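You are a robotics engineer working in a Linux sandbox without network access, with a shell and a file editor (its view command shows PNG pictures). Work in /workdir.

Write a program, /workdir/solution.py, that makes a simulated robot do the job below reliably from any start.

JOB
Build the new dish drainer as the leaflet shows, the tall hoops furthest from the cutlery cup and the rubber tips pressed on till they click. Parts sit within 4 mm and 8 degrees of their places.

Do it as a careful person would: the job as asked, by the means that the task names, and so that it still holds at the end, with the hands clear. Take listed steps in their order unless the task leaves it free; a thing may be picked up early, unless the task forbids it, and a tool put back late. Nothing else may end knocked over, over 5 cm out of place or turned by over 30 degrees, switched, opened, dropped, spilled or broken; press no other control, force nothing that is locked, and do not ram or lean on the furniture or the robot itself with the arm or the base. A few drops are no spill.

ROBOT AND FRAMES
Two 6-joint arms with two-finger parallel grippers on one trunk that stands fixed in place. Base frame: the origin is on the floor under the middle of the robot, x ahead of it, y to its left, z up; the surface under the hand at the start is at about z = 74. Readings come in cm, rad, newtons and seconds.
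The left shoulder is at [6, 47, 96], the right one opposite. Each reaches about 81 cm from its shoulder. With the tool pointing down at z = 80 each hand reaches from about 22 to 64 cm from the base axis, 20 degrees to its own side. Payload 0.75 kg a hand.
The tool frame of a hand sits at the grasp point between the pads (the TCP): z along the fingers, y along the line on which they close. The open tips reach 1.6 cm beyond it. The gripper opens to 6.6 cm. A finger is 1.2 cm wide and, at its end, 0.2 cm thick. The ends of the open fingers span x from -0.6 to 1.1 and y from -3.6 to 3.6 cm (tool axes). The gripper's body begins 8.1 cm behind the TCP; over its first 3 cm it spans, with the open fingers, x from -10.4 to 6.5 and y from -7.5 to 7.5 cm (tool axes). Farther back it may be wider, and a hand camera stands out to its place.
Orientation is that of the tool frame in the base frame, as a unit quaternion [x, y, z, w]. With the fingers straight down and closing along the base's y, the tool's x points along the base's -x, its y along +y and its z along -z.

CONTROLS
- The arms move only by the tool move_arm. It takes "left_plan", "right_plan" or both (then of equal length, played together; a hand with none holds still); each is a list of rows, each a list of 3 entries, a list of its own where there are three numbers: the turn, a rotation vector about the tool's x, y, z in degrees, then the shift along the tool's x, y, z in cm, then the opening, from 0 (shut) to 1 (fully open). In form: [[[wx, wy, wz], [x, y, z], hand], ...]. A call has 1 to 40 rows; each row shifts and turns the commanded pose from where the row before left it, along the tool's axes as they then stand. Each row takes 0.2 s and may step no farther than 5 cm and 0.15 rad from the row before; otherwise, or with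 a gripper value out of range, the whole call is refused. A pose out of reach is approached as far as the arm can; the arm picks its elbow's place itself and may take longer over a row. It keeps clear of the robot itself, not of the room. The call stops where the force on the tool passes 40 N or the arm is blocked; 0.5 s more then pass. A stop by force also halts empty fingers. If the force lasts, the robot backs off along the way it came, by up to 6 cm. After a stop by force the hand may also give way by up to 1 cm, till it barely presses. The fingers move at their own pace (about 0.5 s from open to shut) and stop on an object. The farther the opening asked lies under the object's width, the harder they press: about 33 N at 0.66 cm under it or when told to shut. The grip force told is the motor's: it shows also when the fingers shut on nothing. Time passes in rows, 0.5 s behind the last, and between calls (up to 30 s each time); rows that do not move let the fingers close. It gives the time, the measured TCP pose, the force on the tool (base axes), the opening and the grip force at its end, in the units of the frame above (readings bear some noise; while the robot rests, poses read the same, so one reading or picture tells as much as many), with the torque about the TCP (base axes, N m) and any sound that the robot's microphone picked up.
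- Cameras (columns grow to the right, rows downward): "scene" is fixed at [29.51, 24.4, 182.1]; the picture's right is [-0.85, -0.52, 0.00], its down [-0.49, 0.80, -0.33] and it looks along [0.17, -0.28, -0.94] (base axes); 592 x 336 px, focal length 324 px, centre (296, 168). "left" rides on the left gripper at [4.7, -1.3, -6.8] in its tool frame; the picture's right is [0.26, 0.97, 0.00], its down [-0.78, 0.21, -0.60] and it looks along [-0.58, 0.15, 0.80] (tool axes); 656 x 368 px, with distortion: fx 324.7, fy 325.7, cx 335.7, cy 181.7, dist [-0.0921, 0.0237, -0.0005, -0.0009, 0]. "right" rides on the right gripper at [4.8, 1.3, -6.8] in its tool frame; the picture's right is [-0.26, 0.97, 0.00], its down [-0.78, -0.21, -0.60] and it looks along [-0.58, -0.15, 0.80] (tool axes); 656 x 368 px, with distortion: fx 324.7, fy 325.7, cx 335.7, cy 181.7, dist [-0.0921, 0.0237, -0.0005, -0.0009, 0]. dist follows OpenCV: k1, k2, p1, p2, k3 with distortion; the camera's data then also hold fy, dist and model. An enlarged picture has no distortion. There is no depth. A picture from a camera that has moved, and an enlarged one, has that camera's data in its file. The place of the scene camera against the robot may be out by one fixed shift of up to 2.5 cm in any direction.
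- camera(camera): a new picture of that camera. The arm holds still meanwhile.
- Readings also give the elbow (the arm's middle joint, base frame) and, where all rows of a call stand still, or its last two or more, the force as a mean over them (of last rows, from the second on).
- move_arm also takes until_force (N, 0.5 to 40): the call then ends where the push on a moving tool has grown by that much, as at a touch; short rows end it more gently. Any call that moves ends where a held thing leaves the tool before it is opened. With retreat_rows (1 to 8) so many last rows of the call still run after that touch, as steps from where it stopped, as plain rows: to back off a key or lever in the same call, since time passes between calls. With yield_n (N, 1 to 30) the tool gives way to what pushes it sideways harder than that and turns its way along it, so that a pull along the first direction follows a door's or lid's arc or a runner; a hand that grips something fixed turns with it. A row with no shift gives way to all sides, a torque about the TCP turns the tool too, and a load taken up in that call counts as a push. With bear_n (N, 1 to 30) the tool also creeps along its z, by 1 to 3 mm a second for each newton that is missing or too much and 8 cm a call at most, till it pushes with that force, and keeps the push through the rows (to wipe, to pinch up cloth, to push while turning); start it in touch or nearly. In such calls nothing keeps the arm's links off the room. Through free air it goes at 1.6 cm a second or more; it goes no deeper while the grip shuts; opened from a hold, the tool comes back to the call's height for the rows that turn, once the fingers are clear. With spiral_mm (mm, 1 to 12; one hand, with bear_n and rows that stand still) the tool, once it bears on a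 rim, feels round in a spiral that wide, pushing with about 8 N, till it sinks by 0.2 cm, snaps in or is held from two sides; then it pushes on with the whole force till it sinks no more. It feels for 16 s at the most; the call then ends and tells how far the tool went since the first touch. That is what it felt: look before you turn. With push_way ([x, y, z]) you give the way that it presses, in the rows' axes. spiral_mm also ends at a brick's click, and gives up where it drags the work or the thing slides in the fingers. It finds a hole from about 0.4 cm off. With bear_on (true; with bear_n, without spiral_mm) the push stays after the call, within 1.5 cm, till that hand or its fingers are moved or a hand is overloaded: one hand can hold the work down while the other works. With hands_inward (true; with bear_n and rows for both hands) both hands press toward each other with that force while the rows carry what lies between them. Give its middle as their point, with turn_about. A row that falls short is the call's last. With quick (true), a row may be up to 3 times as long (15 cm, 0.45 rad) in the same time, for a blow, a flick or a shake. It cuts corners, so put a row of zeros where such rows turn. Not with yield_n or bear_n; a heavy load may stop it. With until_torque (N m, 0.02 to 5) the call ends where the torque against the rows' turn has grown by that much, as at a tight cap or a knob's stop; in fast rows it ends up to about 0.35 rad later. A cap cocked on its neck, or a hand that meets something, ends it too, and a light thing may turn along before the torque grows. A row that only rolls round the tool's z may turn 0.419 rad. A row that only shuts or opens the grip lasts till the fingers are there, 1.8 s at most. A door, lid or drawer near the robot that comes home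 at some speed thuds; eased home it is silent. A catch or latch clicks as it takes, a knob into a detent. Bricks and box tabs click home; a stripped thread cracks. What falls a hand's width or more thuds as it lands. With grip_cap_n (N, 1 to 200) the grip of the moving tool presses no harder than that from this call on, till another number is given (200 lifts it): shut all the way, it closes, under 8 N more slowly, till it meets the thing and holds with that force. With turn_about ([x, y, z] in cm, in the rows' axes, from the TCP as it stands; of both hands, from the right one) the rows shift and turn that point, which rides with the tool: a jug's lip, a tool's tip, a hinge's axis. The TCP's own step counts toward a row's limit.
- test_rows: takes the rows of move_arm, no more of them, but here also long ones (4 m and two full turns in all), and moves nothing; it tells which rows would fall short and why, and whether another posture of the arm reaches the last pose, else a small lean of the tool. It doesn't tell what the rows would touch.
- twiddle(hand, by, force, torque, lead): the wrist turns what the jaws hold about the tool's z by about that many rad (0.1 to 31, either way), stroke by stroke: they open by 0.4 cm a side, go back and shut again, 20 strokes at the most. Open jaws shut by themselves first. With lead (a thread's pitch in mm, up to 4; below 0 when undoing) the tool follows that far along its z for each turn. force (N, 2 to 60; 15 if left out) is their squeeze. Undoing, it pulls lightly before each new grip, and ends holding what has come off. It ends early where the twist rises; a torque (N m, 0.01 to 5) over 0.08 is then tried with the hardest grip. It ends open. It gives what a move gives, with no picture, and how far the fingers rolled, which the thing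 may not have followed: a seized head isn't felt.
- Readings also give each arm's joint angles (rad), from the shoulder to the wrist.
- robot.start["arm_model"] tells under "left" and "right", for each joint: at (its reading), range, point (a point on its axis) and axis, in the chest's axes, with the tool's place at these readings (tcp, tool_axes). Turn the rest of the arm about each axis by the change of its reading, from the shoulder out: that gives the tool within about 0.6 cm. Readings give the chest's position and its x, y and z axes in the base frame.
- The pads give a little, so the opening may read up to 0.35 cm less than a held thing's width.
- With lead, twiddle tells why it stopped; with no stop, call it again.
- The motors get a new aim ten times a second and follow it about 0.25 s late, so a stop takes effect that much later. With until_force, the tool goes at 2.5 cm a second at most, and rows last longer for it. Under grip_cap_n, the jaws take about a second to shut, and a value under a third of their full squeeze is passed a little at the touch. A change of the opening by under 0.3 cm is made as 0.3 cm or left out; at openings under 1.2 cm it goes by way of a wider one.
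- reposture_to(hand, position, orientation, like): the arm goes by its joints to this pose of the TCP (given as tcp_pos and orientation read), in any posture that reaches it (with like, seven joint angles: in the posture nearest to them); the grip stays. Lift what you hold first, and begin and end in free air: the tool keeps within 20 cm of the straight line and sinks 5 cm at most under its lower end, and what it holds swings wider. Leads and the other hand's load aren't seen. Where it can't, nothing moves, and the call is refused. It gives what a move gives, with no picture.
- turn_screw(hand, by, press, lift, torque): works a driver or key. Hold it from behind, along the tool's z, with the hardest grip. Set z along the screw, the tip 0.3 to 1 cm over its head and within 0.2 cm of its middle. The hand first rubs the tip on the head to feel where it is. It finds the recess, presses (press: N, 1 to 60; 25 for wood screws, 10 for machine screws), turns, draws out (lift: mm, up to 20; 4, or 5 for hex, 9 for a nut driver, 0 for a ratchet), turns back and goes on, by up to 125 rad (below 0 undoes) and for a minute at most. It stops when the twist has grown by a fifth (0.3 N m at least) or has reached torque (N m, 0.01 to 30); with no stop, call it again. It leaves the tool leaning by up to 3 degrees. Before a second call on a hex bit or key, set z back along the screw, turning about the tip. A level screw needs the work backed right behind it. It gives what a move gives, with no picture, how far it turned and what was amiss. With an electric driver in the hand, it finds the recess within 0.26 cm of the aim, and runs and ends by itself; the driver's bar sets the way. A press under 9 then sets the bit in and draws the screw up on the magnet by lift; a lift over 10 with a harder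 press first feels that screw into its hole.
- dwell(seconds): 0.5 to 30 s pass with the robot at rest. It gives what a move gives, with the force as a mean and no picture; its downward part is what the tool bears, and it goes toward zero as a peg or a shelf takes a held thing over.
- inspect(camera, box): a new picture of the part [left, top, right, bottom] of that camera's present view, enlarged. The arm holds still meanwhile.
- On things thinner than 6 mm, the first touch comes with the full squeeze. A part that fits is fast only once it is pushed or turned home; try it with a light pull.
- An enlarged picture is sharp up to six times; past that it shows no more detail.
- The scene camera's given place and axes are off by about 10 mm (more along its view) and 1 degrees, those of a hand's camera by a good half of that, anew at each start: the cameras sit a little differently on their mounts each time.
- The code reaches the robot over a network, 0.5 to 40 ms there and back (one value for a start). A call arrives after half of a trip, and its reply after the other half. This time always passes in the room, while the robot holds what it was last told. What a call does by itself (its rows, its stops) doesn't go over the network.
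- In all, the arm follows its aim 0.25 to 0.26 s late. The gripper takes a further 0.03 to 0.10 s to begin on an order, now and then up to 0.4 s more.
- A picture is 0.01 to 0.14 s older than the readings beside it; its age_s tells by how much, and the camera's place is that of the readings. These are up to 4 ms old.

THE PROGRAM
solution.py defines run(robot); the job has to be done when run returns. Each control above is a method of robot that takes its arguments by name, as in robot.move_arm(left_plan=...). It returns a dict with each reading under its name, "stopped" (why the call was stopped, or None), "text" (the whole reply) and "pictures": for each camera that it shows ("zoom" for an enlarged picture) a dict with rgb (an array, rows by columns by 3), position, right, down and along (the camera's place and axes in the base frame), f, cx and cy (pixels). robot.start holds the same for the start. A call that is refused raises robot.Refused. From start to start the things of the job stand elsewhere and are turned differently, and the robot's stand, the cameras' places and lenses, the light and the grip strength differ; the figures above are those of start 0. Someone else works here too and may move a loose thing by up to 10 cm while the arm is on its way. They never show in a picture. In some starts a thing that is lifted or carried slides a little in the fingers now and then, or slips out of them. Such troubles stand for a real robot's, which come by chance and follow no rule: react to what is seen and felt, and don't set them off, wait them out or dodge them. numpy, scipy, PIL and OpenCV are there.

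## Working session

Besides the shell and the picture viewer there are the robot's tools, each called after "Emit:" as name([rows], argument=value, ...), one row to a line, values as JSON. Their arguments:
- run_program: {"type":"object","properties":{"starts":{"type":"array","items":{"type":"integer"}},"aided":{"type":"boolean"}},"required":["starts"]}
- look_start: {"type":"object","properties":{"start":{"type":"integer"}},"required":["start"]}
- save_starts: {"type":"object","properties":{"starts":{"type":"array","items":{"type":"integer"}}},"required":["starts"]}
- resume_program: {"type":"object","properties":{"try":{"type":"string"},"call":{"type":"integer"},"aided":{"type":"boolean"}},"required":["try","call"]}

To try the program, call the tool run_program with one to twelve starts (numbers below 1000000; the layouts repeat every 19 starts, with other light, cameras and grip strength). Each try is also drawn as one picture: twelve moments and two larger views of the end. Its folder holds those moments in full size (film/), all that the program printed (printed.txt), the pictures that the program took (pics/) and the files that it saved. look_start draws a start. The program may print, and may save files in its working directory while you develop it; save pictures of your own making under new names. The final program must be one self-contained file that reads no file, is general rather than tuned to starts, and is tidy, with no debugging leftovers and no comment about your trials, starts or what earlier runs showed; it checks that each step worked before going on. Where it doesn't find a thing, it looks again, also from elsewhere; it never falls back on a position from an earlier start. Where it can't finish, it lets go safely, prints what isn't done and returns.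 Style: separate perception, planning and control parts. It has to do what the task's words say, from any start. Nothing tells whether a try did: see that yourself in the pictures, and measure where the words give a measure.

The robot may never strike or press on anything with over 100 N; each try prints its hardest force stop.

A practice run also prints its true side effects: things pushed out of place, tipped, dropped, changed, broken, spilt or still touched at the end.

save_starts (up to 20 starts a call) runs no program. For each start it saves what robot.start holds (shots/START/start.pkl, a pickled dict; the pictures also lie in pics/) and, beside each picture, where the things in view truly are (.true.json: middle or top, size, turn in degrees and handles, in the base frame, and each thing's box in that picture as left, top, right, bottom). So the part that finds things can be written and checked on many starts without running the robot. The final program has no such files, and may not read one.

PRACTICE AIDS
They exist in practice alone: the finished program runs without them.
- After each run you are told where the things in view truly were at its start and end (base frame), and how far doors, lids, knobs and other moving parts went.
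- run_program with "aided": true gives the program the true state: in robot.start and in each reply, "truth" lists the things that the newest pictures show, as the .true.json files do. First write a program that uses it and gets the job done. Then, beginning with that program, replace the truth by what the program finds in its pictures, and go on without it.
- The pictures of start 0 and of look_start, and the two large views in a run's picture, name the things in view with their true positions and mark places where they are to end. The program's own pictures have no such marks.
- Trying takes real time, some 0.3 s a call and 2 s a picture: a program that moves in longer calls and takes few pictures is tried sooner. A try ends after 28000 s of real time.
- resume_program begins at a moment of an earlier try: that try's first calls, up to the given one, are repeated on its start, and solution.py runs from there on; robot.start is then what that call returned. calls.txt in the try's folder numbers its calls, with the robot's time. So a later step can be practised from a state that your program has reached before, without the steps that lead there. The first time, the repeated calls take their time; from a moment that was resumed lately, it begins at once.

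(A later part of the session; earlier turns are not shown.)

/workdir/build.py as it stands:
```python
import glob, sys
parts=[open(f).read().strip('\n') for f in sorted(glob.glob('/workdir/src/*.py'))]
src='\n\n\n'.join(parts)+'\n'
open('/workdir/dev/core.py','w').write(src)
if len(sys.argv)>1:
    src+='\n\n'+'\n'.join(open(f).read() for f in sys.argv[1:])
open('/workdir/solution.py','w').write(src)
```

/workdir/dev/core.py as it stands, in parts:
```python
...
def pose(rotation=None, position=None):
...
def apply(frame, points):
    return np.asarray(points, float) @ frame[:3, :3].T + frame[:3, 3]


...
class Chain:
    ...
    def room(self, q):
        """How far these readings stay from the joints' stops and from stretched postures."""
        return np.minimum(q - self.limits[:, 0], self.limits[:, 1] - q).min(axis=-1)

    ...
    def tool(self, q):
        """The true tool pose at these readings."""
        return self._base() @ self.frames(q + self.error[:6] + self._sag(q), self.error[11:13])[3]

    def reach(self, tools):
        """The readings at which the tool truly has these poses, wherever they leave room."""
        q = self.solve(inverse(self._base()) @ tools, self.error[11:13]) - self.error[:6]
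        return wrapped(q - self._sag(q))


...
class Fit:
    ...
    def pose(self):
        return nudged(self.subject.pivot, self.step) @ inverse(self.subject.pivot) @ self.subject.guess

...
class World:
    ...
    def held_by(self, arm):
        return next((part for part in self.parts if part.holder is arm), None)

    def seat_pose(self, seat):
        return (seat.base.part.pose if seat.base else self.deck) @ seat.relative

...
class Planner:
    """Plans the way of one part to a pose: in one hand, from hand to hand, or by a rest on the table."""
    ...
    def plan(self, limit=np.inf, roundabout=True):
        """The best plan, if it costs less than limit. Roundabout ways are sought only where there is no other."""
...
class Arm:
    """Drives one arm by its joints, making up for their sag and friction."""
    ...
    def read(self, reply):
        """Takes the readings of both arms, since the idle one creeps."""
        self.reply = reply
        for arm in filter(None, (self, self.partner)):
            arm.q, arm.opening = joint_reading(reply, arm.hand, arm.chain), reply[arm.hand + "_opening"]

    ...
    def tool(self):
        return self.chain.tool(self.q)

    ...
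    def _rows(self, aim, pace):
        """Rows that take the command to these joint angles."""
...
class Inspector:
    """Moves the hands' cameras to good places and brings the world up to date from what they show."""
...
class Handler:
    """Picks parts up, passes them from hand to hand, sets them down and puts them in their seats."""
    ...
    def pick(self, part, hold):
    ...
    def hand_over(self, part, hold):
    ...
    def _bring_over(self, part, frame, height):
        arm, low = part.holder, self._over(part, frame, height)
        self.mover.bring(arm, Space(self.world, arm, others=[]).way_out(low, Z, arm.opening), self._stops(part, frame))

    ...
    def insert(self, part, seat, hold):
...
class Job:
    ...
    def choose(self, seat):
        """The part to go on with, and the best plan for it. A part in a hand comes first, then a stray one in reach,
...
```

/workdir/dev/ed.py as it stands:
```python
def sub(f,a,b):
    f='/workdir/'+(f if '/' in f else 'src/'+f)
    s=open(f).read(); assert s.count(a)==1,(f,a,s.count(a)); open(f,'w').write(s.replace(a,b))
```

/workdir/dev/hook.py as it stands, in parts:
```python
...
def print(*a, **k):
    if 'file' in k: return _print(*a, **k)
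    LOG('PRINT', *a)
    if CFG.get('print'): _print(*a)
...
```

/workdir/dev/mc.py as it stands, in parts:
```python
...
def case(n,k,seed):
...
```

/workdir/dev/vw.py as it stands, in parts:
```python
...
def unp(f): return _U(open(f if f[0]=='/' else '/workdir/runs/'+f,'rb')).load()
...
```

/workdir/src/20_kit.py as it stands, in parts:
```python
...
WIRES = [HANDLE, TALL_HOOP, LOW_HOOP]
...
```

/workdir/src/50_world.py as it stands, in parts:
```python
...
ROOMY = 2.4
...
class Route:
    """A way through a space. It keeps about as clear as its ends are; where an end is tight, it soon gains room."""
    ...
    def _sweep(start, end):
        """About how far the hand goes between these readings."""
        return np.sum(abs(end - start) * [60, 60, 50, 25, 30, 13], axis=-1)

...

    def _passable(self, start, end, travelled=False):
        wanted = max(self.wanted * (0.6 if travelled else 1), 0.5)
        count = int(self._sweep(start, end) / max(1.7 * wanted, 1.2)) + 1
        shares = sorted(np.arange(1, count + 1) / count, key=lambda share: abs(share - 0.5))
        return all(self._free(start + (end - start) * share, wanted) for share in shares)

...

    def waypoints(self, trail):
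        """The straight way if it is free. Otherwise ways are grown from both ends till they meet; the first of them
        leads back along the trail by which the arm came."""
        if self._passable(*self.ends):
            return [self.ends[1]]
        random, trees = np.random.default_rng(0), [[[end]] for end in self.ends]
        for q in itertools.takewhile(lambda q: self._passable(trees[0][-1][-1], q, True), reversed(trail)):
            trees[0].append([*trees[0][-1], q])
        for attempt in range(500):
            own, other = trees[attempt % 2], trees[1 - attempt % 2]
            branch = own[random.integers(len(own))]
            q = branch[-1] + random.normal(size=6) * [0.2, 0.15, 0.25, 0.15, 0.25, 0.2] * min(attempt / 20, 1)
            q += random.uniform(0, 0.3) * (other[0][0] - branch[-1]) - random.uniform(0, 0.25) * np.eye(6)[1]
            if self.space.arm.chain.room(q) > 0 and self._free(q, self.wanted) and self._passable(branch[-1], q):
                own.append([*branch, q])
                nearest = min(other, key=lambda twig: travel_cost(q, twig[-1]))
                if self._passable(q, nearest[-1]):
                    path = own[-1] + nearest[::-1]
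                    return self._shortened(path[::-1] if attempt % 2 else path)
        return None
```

View /workdir/view/t.png

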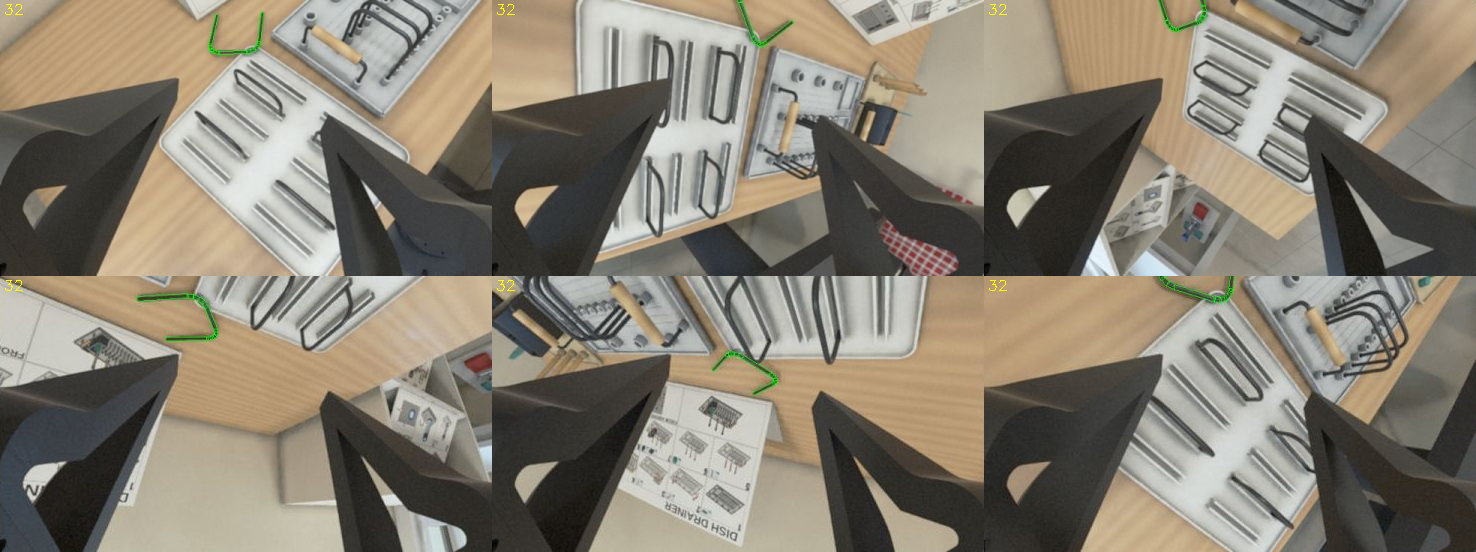

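```bash
cd /workdir && cat > dev/mc2.py <<'EOF'
"""offline: would a plan exist with other parts out of the way?"""
from mc import *
for k in map(int,sys.argv[2:]):
    res=collections.Counter()
    for s in range(int(sys.argv[1])):
        job,seat,part=case((s*7+k)%19,k,s*20+k); w=job.world
        if part.pose is None: continue
        allp=list(w.parts); tag='none'
        for name,keep in [('plan',lambda p:True),('loose',lambda p:p.placed),('wires',lambda p:p.placed and p.kind not in WIRES)]:
            w.parts=[p for p in allp if p is part or keep(p)]
            if Planner(w,part,w.seat_pose(seat)).plan().way: tag=name; break
        res[tag]+=1
    print(k,seat.kind.name,dict(res),flush=True)
EOF
cd dev && (timeout 570 python3 mc2.py 30 1 4 8 > /tmp/m1.txt 2>&1 & timeout 570 python3 mc2.py 30 11 14 18 16 > /tmp/m2.txt 2>&1; wait); cat /tmp/m1.txt /tmp/m2.txt
```

```text
1 handle {'plan': 29, 'loose': 1}
4 tall hoop {'plan': 29, 'wires': 1}
8 low hoop {'plan': 26, 'wires': 4}
11 post {'plan': 24, 'loose': 1, 'wires': 4, 'none': 1}
14 tip {'loose': 3, 'plan': 18, 'wires': 7, 'none': 2}
18 divider {'plan': 27, 'none': 3}
```

```bash
cd /workdir && for d in runs/03[1689]_start* runs/04[29]_start* runs/044_start* runs/05[016]_start* runs/06[14]_start*; do [ -f $d/log.txt ] || continue; if grep -q "PRINT Looking.*\(left the tool\|lost what\)" $d/log.txt; then echo "== $d $(grep -c 'drainer is built' $d/log.txt)"; grep -A14 "PRINT Looking.*\(left the tool\|lost what\)" $d/log.txt | grep "> find_anew\| find .* 1 of 1.*_find" | cut -c1-110 | head -4; fi; done
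```

```text
== runs/036_start74 0
1052 1883   > find_anew tip[24.76 -16.04 78.47 h-78 l3.0]
== runs/042_start119 1
 452  816   > find_anew low hoop[50.36 35.67 76.89 h0 l0.2]
 471  858     find low hoop 1 of 1 [51.95 35.70 74.51 h-180 l0.2] 037_find
== runs/049_start167 1
 582 1150   > find_anew low hoop[66.72 23.99 88.13 h-177 l11.3]
 601 1197     find low hoop 1 of 1 [68.97 15.48 76.30 h171 l107.2] 051_find
1188 2224   > find_anew cup[58.62 -21.72 88.57 h174 l10.0]
1205 2261     find cup 1 of 1 [58.14 -23.59 74.21 h-6 l2.2] 103_find
== runs/050_start154 1
 400  756   > find_anew low hoop[39.12 8.16 87.86 h-176 l0.3]
 417  789     find low hoop 1 of 1 [39.50 6.46 76.47 h4 l56.4] 033_find
== runs/050_start162 1
 386  812   > find_anew low hoop[38.65 18.86 86.11 h179 l11.1]
 403  846     find low hoop 1 of 1 [35.85 19.38 76.27 h167 l101.9] 034_find
== runs/056_start522 0
1095 2121   > find_anew tip[57.76 -5.56 80.54 h-147 l3.4]
== runs/061_start176 1
 466  900   > find_anew tall hoop[34.99 2.16 86.10 h-178 l8.1]
 484  930     find tall hoop 1 of 1 [36.26 4.33 76.00 h153 l90.2] 034_find
== runs/061_start178 0
 336  735   > find_anew tall hoop[52.23 17.38 91.04 h-152 l5.0]
 353  772     find tall hoop 1 of 1 [40.01 25.74 74.91 h-168 l81.2] 025_find
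== runs/064_start205 0
 413  908   > find_anew tall hoop[65.90 27.70 90.87 h-178 l14.8]
 430  936     find tall hoop 1 of 1 [77.92 18.47 74.36 h-142 l83.9] 032_find
```

```bash
cd /workdir && cat > dev/carry.py <<'EOF'
"""offline: how high and how far out are parts carried? carry.py RUN_startN.."""
import sys,glob,collections; sys.path.insert(0,'/workdir/dev')
from vw import *
REC=[]
def follow(s,path,pace=1.0,pause=0,learn=0.0,force=None):
    part=W.held_by(s); last=s.q
    for q in path:
        s.aim=last; n=len(s._rows(q,pace))
        for k in range(n):
            if part and pace>=.5:
                P=apply(s.chain.tool(last+(q-last)*(k+1)/n)@part.relative,part.body.corners); REC.append((P[:,2].min()-W.table,P[:,0].mean()))
        last=q
    s.q=np.array(path[-1]); s.in_step=True
Arm.follow=follow
Arm.set_jaws=lambda s,o: setattr(s,'opening',o)
Arm.synchronise=lambda s: None
Inspector.in_hand=lambda s,p: None
Inspector.glance=lambda s,a,p: True
def grip(s,arm,part,grasp): arm.q=arm.chain.reach(part.pose@grasp.frame); arm.opening=grasp.width
Handler._grip=grip
tot=collections.defaultdict(list); t0=__import__('time').time()
for run in sys.argv[1:]:
    for f in sorted(glob.glob('/workdir/runs/%s/state/*.pkl'%run)):
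        k=int(f.split('/')[-1][:2]); job=unp(f); W=job.world; seat=job.seats[k]
        if any(p.holder for p in W.parts): continue
        try:
            for _ in range(3):
                part,plan=job.choose(seat); REC.clear(); held=part.holder
                if not plan.way or plan.way=='rest' and held: break
                if not held: job.handler.pick(part,plan.first); continue
                if plan.way=='pass': job.handler.hand_over(part,plan.second); tot['to pass'].append(np.array(REC)); continue
                job.handler._bring_over(part,plan.second.frame,part.kind.depth+2)
                if REC: tot[seat.kind.name+('' if _==1 else ' after pass')].append(np.array(REC))
                break
        except Trouble as e: print(f[-22:],e)
for name,rs in tot.items():
    A=np.vstack(rs); print('%-22s n%3d rows %4.1f  mean h %.1f  max h: mean %.1f top %.1f   share>15 %.2f  max x %.1f'%(name,len(rs),len(A)/len(rs),A[:,0].mean(),np.mean([r[:,0].max() for r in rs]),A[:,0].max(),np.mean(A[:,0]>15),np.mean([r[:,1].max() for r in rs])))
print('%.0fs'%(__import__('time').time()-t0))
EOF
python3 dev/carry.py 064_start{196,197,199,185,187,188}
```

```text
handle                 n  6 rows 20.5  mean h 9.4  max h: mean 11.3 top 22.0   share>15 0.11  max x 50.9
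to pass                n 26 rows 25.6  mean h 15.6  max h: mean 22.2 top 64.6   share>15 0.44  max x 56.3
handle after pass      n  6 rows 44.7  mean h 15.9  max h: mean 20.8 top 26.5   share>15 0.54  max x 51.8
tall hoop              n 22 rows 29.6  mean h 15.6  max h: mean 21.3 top 31.2   share>15 0.51  max x 55.5
low hoop               n 11 rows 32.0  mean h 16.3  max h: mean 25.8 top 39.1   share>15 0.43  max x 53.4
post                   n 13 rows 27.1  mean h 15.5  max h: mean 24.4 top 56.4   share>15 0.44  max x 61.3
post after pass        n  5 rows 18.0  mean h 20.8  max h: mean 28.0 top 43.1   share>15 0.77  max x 61.2
tip                    n 14 rows 32.1  mean h 17.3  max h: mean 26.7 top 38.2   share>15 0.58  max x 59.2
sponge dish            n  6 rows 27.8  mean h 13.9  max h: mean 18.1 top 34.3   share>15 0.22  max x 58.6
cup                    n  6 rows 32.7  mean h 12.0  max h: mean 15.3 top 30.9   share>15 0.14  max x 49.6
divider                n  6 rows 18.5  mean h 11.8  max h: mean 13.7 top 14.2   share>15 0.00  max x 55.3
tall hoop after pass   n  2 rows 50.0  mean h 21.1  max h: mean 26.1 top 26.4   share>15 0.88  max x 49.1
low hoop after pass    n 13 rows 46.8  mean h 21.0  max h: mean 26.3 top 31.9   share>15 0.87  max x 47.8
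116s
```

```bash
cd /workdir && cp -r src src_bak_064 && python3 - <<'EOF'
import sys; sys.path.insert(0,'dev')
from ed import sub
sub('src/50_world.py','''    def _passable(self, start, end, travelled=False):
        wanted = max(self.wanted * (0.6 if travelled else 1), 0.5)
        count =''','''    def _passable(self, start, end, wanted=None):
        wanted = wanted or self.wanted
        count =''')
sub('src/50_world.py','''    def waypoints(self, trail):
        """The straight way if it is free. Otherwise ways are grown from both ends till they meet; the first of them
        leads back along the trail by which the arm came."""
        if self._passable(*self.ends):
            return [self.ends[1]]
        random, trees = np.random.default_rng(0), [[[end]] for end in self.ends]
        for q in itertools.takewhile(lambda q: self._passable(trees[0][-1][-1], q, True), reversed(trail)):
''','''    def _level_way(self, height):
        """The way that lifts the load till it hangs so high over the floor and takes it straight across, or None."""
        chain, (body, relative) = self.space.arm.chain, self.space.carried
        plain = np.linspace(*self.ends, 2 + int(self._sweep(*self.ends) / 35))
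        tools = np.array([chain.tool(q) for q in plain])
        tools[:, :3, 3] = np.linspace(*tools[[0, -1], :3, 3], len(tools))
        tools[:, 2, 3] += [max(self.space.floor + height - apply(tool @ relative, body.corners)[:, 2].min(), 0)
                           for tool in tools]
        across = chain.reach(tools)
        cramped = chain.room(across).min() < min(0, *chain.room(self.ends)) - 0.01 or abs(across - plain).max() > 1
        if cramped or not all(self._passable(a, b, 0.8 * ROOMY) for a, b in zip(across, across[1:])):
            return None
        if self._passable(self.ends[0], across[0]) and self._passable(across[-1], self.ends[1]):
            return [q for q in across if abs(self.ends - q).max(axis=1).min() > 0.01] + [self.ends[1]]
        return None

    def waypoints(self, trail):
        """A load is carried a little higher than it has to be; a hand alone goes straight. If that fails, ways are
        grown from both ends till they meet; the first of them leads back along the trail by which the arm came."""
        lows = filter(None, map(self._level_way, np.arange(7, 22, 1.5))) if self.space.carried else ()
        for way in itertools.islice(lows, 1, 2):
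            return way
        if self._passable(*self.ends):
            return [self.ends[1]]
        random, trees, tried = np.random.default_rng(0), [[[end]] for end in self.ends], max(0.6 * self.wanted, 0.5)
        for q in itertools.takewhile(lambda q: self._passable(trees[0][-1][-1], q, tried), reversed(trail)):
''')
EOF
python3 build.py; cat >> dev/carry.py <<'EOF'
print(dict(HOW))
EOF
python3 - <<'EOF'
s=open('/workdir/dev/carry.py').read()
s=s.replace("tot=collections","""HOW=collections.Counter(); _lw=Route._level_way; _wp=Route.waypoints
def lw(s,h):
    r=_lw(s,h); s.ok=getattr(s,'ok',0)+bool(r); return r
def wp(s,t):
    r=_wp(s,t)
    if s.space.carried: HOW['level' if s.ok>1 else 'once' if s.ok else 'straight' if r and len(r)==1 else 'rrt']+=1
    return r
Route._level_way=lw; Route.waypoints=wp
tot=collections""",1)
open('/workdir/dev/carry.py','w').write(s)
EOF
python3 dev/carry.py 064_start{196,197,199,185,187,188}
```

```text
handle                 n  6 rows 22.7  mean h 9.4  max h: mean 10.0 top 12.0   share>15 0.00  max x 50.9
to pass                n 26 rows 23.5  mean h 13.6  max h: mean 16.7 top 36.7   share>15 0.29  max x 56.0
handle after pass      n  6 rows 45.7  mean h 12.8  max h: mean 17.5 top 26.5   share>15 0.21  max x 51.6
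tall hoop              n 22 rows 30.9  mean h 14.8  max h: mean 18.0 top 31.2   share>15 0.28  max x 52.9
low hoop               n 11 rows 31.9  mean h 15.2  max h: mean 21.8 top 38.4   share>15 0.28  max x 52.5
post                   n 13 rows 23.0  mean h 15.3  max h: mean 19.0 top 56.4   share>15 0.40  max x 60.8
post after pass        n  5 rows 15.8  mean h 19.1  max h: mean 25.2 top 43.1   share>15 0.53  max x 61.2
tip                    n 14 rows 29.7  mean h 16.7  max h: mean 22.2 top 38.2   share>15 0.70  max x 59.2
sponge dish            n  6 rows 26.0  mean h 12.0  max h: mean 12.4 top 13.5   share>15 0.00  max x 58.0
cup                    n  6 rows 31.7  mean h 11.6  max h: mean 11.9 top 11.9   share>15 0.00  max x 48.8
divider                n  6 rows 21.2  mean h 12.4  max h: mean 13.1 top 13.5   share>15 0.00  max x 54.3
tall hoop after pass   n  2 rows 50.0  mean h 17.8  max h: mean 20.8 top 25.9   share>15 0.54  max x 49.0
low hoop after pass    n 13 rows 45.9  mean h 17.5  max h: mean 20.5 top 29.2   share>15 0.57  max x 47.7
115s
{'level': 93, 'once': 16, 'rrt': 27}
```

```bash
cd /workdir && ls && wc -l src/*.py
```

```text
__pycache__
build.py
dev
lg.py
ln.sh
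mk.sh
mont.py
pics
runs
sh.py
shots
solution.py
src
src_bak_040
src_bak_043
src_bak_049
src_bak_051
src_bak_060
src_bak_063
src_bak_064
st.sh
start0
tile.py
view
    38 src/00_head.py
   102 src/10_geometry.py
    81 src/15_body.py
    84 src/20_kit.py
    43 src/25_robot_shape.py
    92 src/30_kinematics.py
   127 src/40_view.py
   206 src/42_calib.py
   177 src/44_fit.py
   144 src/46_search.py
   221 src/50_world.py
    68 src/52_sights.py
   166 src/54_grasps.py
   180 src/56_plan.py
   155 src/70_arm.py
    67 src/72_mover.py
   228 src/74_inspector.py
   243 src/76_handler.py
   248 src/90_job.py
  2670 total
```

```bash
cd /workdir && diff -r src src_bak_064
```

```text
diff -r src/50_world.py src_bak_064/50_world.py
172,173c172,173
<     def _passable(self, start, end, wanted=None):
<         wanted = wanted or self.wanted
---
>     def _passable(self, start, end, travelled=False):
>         wanted = max(self.wanted * (0.6 if travelled else 1), 0.5)
183,198d182
<     def _level_way(self, height):
<         """The way that lifts the load till it hangs so high over the floor and takes it straight across, or None."""
<         chain, (body, relative) = self.space.arm.chain, self.space.carried
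<         plain = np.linspace(*self.ends, 2 + int(self._sweep(*self.ends) / 35))
<         tools = np.array([chain.tool(q) for q in plain])
<         tools[:, :3, 3] = np.linspace(*tools[[0, -1], :3, 3], len(tools))
<         tools[:, 2, 3] += [max(self.space.floor + height - apply(tool @ relative, body.corners)[:, 2].min(), 0)
<                            for tool in tools]
<         across = chain.reach(tools)
<         cramped = chain.room(across).min() < min(0, *chain.room(self.ends)) - 0.01 or abs(across - plain).max() > 1
<         if cramped or not all(self._passable(a, b, 0.8 * ROOMY) for a, b in zip(across, across[1:])):
<             return None
<         if self._passable(self.ends[0], across[0]) and self._passable(across[-1], self.ends[1]):
<             return [q for q in across if abs(self.ends - q).max(axis=1).min() > 0.01] + [self.ends[1]]
<         return None
< 
200,204c184,185
<         """A load is carried a little higher than it has to be; a hand alone goes straight. If that fails, ways are
<         grown from both ends till they meet; the first of them leads back along the trail by which the arm came."""
<         lows = filter(None, map(self._level_way, np.arange(7, 22, 1.5))) if self.space.carried else ()
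<         for way in itertools.islice(lows, 1, 2):
<             return way
---
>         """The straight way if it is free. Otherwise ways are grown from both ends till they meet; the first of them
>         leads back along the trail by which the arm came."""
207,208c188,189
<         random, trees, tried = np.random.default_rng(0), [[[end]] for end in self.ends], max(0.6 * self.wanted, 0.5)
<         for q in itertools.takewhile(lambda q: self._passable(trees[0][-1][-1], q, tried), reversed(trail)):
---
>         random, trees = np.random.default_rng(0), [[[end]] for end in self.ends]
>         for q in itertools.takewhile(lambda q: self._passable(trees[0][-1][-1], q, True), reversed(trail)):
```

```bash
cd /workdir && cat src/56_plan.py
```

```text
# ======================================================================================
# Planning: how a part gets to its place
# ======================================================================================
# A part is held by first, and goes to second by this way: "insert", "rest" or "pass".
Plan = collections.namedtuple("Plan", "cost first way second")
NO_PLAN = Plan(np.inf, None, None, None)


def cheapest(plans):
    return min(plans, key=lambda plan: plan.cost, default=NO_PLAN)


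def hold_on_deck(world, arm):
    """The best hold of this arm on the deck's ledge."""
    stances = Stances(Space(world, arm, others=[]), grasps(LEDGE), world.deck @ LEDGE_PLACE)
    hold = min(map(stances.hold, range(len(stances.choices))), key=lambda hold: hold.cost + hold.grasp.skew)
    if hold.frame is None:
        raise Trouble("the deck cannot be reached")
    return hold


class Planner:
    """Plans the way of one part to a pose: in one hand, from hand to hand, or by a rest on the table."""

    PASS_COST, REST_COST = 1.6, 2.5

    def __init__(self, world, part, goal, hold=None):
        self.world, self.part, self.goal, self.kind = world, part, goal, part.kind
        self.spaces = {hand: Space(world, arm, [part], [], loaded=False) for hand, arm in world.arms.items()}
        self.all = grasps(part.kind)
        if part.holder and not hold:
            hold = Hold(0.0, part.holder, part.grasp.moved(inverse(part.relative)), part.pose)
        self.starts = {hold.arm.hand: InAir(hold.arm, [hold.grasp], hold.frame)} if hold else self._stances(part.pose)

    def _ratings(self, choices, share):
        """The costs of these grasps, with this share of their skew. After mishaps, other grasps get their chance."""
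        chance = np.random.default_rng(self.part.mishaps).uniform(0, max(self.part.mishaps - 1, 0), len(choices))
        return np.array([grasp.risk + share * grasp.skew for grasp in choices]) + chance * (len(choices) > 1)

    def _stances(self, frame):
        choices = grasps_when_fallen(self.kind) if fallen(frame) else self.all
        return {hand: Stances(space, choices, frame, 0.1 * fallen(frame)) for hand, space in self.spaces.items()}

    def _carry(self, starts, frame, way):
        """The best plan that takes the part to frame in one hand."""
        best = NO_PLAN
        for hand, firsts in starts.items():
            seconds = Stances(self.spaces[hand], firsts.choices, frame, 0.15 if self.part.holder else 0.0)
            extras = self._ratings(firsts.choices, 1)
            bounds = extras + firsts.least + seconds.least
            for index in np.argsort(bounds):
                if bounds[index] >= best.cost - 0.1:
                    break
                second = seconds.hold(index)
                if extras[index] + second.cost < best.cost:
                    first = firsts.hold(index)
                    best = cheapest([best, Plan(extras[index] + first.cost + second.cost, first, way, second)])
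        return best

    def meeting(self, first, second):
        """A pose of the part in the air at which the arms of these two holds can both grip it, or None."""
        holds = (first, second)
        a, b = (hold.grasp.frame for hold in holds)
        own = pose(axes(a[:3, 2] + b[:3, 2] + 1e-3 * a[:3, 0], a[:3, 2] - b[:3, 2]), (a[:3, 3] + b[:3, 3]) / 2)
        frames = np.array([pose(rot_z(yaw) @ rot_x(roll) @ axes(bearing(0, tilt), Y * SIDE[first.arm.hand]), [x, 0, 0])
                           for yaw in (-0.4, 0, 0.4) for roll in (-0.4, 0, 0.4) for tilt in np.arange(-0.6, 2.0, 0.3)
                           for x in self.world.leaflet[0, 3] - np.array([12, 6, 0])]) @ inverse(own)
        frames[:, 2, 3] += self.world.table + 23
        postures = [hold.arm.chain.reach(frames @ np.array([hold.grasp.frame, backed(hold.grasp.frame, 9)])[:, None])
                    for hold in holds]
        room = np.min([hold.arm.chain.room(qs).min(axis=0) for hold, qs in zip(holds, postures)], axis=0)
        costs = sum(0.1 * qs[0, :, 3] ** 2 + 0.02 * qs[0, :, 5] ** 2 for qs in postures) - 2 * np.minimum(room, 0.45)
        for k in [k for k in np.argsort(costs) if room[k] > 0.08][:25]:
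            stands = [(qs[0, k], hold.grasp.opening) for hold, qs in zip(holds, postures)]
            if all(self.spaces[hold.arm.hand].roomy(*stand) for hold, stand in zip(holds, stands)):
                beside = Space(self.world, second.arm, self.world.parts, first.arm.shape(*stands[0]))
                if beside.clearance(*stands[1]) > 0.3:
                    return frames[k]
        return None

    def _pairs(self, firsts, seconds, extras):
        """Pairs of holds whose hands come from different sides, with their costs; roughly the cheapest first."""
        own = np.array([grasp.frame for grasp in firsts.choices])[:, None, None]
        first_extras, alike = self._ratings(firsts.choices, 0.1), turns(self.kind)[::max(1, self.kind.turns // 12)]
        frames = alike @ np.array([grasp.frame for grasp in self.all])[:, None]
        spread = np.arccos(np.clip(np.sum(frames[..., :3, 2] * own[..., :3, 2], axis=-1), -1, 1))
        apart = np.linalg.norm(frames[..., :3, 3] - own[..., :3, 3], axis=-1) * np.sin(spread / 2)
        costs = self.PASS_COST + first_extras[:, None, None] + extras[:, None] + 0.8 * np.maximum(1.3 - spread, 0)
        bounds = costs + firsts.least[:, None, None] + seconds.least[:, None]
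        bounds = np.where((spread > 0.7) & (apart > 1.5), bounds, np.inf)
        order = np.argsort(bounds, axis=None)[:np.isfinite(bounds).sum()]
        for i, k, turn in zip(*np.unravel_index(order, bounds.shape)):
            second = seconds.hold(k)
            if np.isfinite(second.cost) and np.isfinite((first := firsts.hold(i)).cost):
                yield (bounds[i, k, turn], costs[i, k, turn] + first.cost + second.cost,
                       first, second._replace(grasp=second.grasp.moved(frames[k, turn])))

    def _pass(self, firsts, seconds, extras, limit):
        """The best plan that costs less than limit and passes the part from one hand to the other."""
        best, patience = NO_PLAN._replace(cost=limit), 6000
        for bound, cost, first, second in self._pairs(firsts, seconds, extras):
            if bound >= best.cost - 0.2 or patience < 0:
                break
            if cost < best.cost - 0.1:
                clearance = hands_apart(first.grasp, second.grasp, first.arm.hand)
                cost, patience = cost + 1.5 * (1.5 - clearance) ** 2, patience - (8 if best.way else 1)
                if clearance > 0.5 and cost < best.cost:
                    frame, patience = self.meeting(first, second), patience - 20
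                    best = best if frame is None else Plan(cost, first, "pass", second._replace(frame=frame))
        return best if best.way else NO_PLAN

    def _passes(self, limit):
        for hand, firsts in self.starts.items():
            seconds = Stances(self.spaces[OTHER[hand]], self.all, self.goal)
            yield self._pass(firsts, seconds, self._ratings(self.all, 1), limit)

    def _relays(self):
        """Plans that pass the part to the other hand, only to take it back with a better grasp."""
        random = np.random.default_rng(0)
        for _, (hand, firsts) in itertools.product(range(6), self.starts.items()):
            extras = self._ratings(self.all, 0) + random.exponential(20, len(self.all))
            there = self._pass(firsts, InAir(self.world.arms[OTHER[hand]], self.all), extras, np.inf)
            if there.way:
                back = Planner(self.world, self.part, self.goal, there.second).plan(roundabout=False)
                if back.way:
                    yield there._replace(cost=there.cost + back.cost)

    def _set_downs(self, turn, room=19.0):
        """Plans that set the part down, so turned against the deck, on the free table in front of that."""
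        world, corners = self.world, self.kind.body.corners @ turn.T
        low, high = corners.min(axis=0), corners.max(axis=0)
        for u, v in sorted(itertools.product((0, -5, 5, -10, 10), (2.5, 4)), key=lambda spot: abs(spot[0]) - spot[1]):
            spot = world.deck @ pose(turn, [u - (low[0] + high[0]) / 2, -12 - v - high[1], -low[2]])
            outline = apply(spot, self.kind.body.box)
            if outline[:, 0].min() > world.leaflet[0, 3] - room and all(
                    body.clearance(frame, outline, 9) > 2.3 for body, frame in world.things([self.part])):
                if (down := self._carry(self.starts, spot, "rest")).way:
                    yield down

    def _rests(self):
        """Plans that stand the part on the table, where a hand can take it on."""
        for down in self._set_downs(np.eye(3)):
            if (on := self._carry(self._stances(down.second.frame), self.goal, "insert")).way:
                yield down._replace(cost=self.REST_COST + down.cost + on.cost)

    def _layings(self):
        """Plans that lay a fallen part on its side, at a place and in a direction from which it can be taken on."""
        for yaw, side in itertools.product(np.radians(range(0, 360, 45)), (rot_x(np.pi / 2), rot_y(np.pi / 2))):
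            if self.kind.body.hollow or side[0, 0] > 0.5:
                for down in itertools.islice(self._set_downs(rot_z(yaw) @ side), 0, None, 3):
                    on = copy.copy(self)
                    on.starts = self._stances(down.second.frame)
                    if (onward := on.plan(roundabout=False)).way:
                        yield down._replace(cost=self.REST_COST + down.cost + onward.cost)

    def way_down(self):
        """The plan that gets a held part out of the hand: back to where it was taken from, or onto the table,
        either as it rests best or as it hangs from a hand that points down, or else back however it sits by now."""
        part = self.part
        if (back := self._carry(self.starts, part.home, "rest")).way:
            return back
        rests = [np.eye(3)] if self.kind.stands else [rot_x(np.pi / 2), rot_x(-np.pi / 2)]
        hanging = [rot_y(pitch) @ axes(-Z, Y) @ part.relative[:3, :3] for pitch in (0, 0.5, -0.5)]
        yaws = [rot_z(yaw) for yaw in np.radians([0, 180, 90, 270, 45, 135, 225, 315])]
        downs = (down for turn in rests + hanging for yaw in yaws for down in self._set_downs(yaw @ turn, 20.7))
        askew = part.home @ part.grasp.frame @ part.relative
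        sunk = apply(part.home, part.body.corners)[:, 2].min() - apply(askew, part.body.corners)[:, 2].min()
        return next(downs, None) or self._carry(self.starts, shifted(askew, max(sunk, 0) * Z), "rest")

    def plan(self, limit=np.inf, roundabout=True):
        """The best plan, if it costs less than limit. Roundabout ways are sought only where there is no other."""
        best = self._carry(self.starts, self.goal, "insert")
        if self.kind is not TIP and min(best.cost, limit) > self.PASS_COST + 0.5:
            best = cheapest([best, *self._passes(min(best.cost, limit))])
        if self.kind.stands and min(best.cost, limit) > self.REST_COST + 1.5:
            best = cheapest([best, *itertools.islice(self._rests(), 2)])
        if roundabout and np.isinf(min(best.cost, limit)):
            best = next(itertools.chain(self._relays() if self.kind is not TIP else (),
                                        self._layings() if fallen(self.part.pose) else ()), NO_PLAN)
        return best
```

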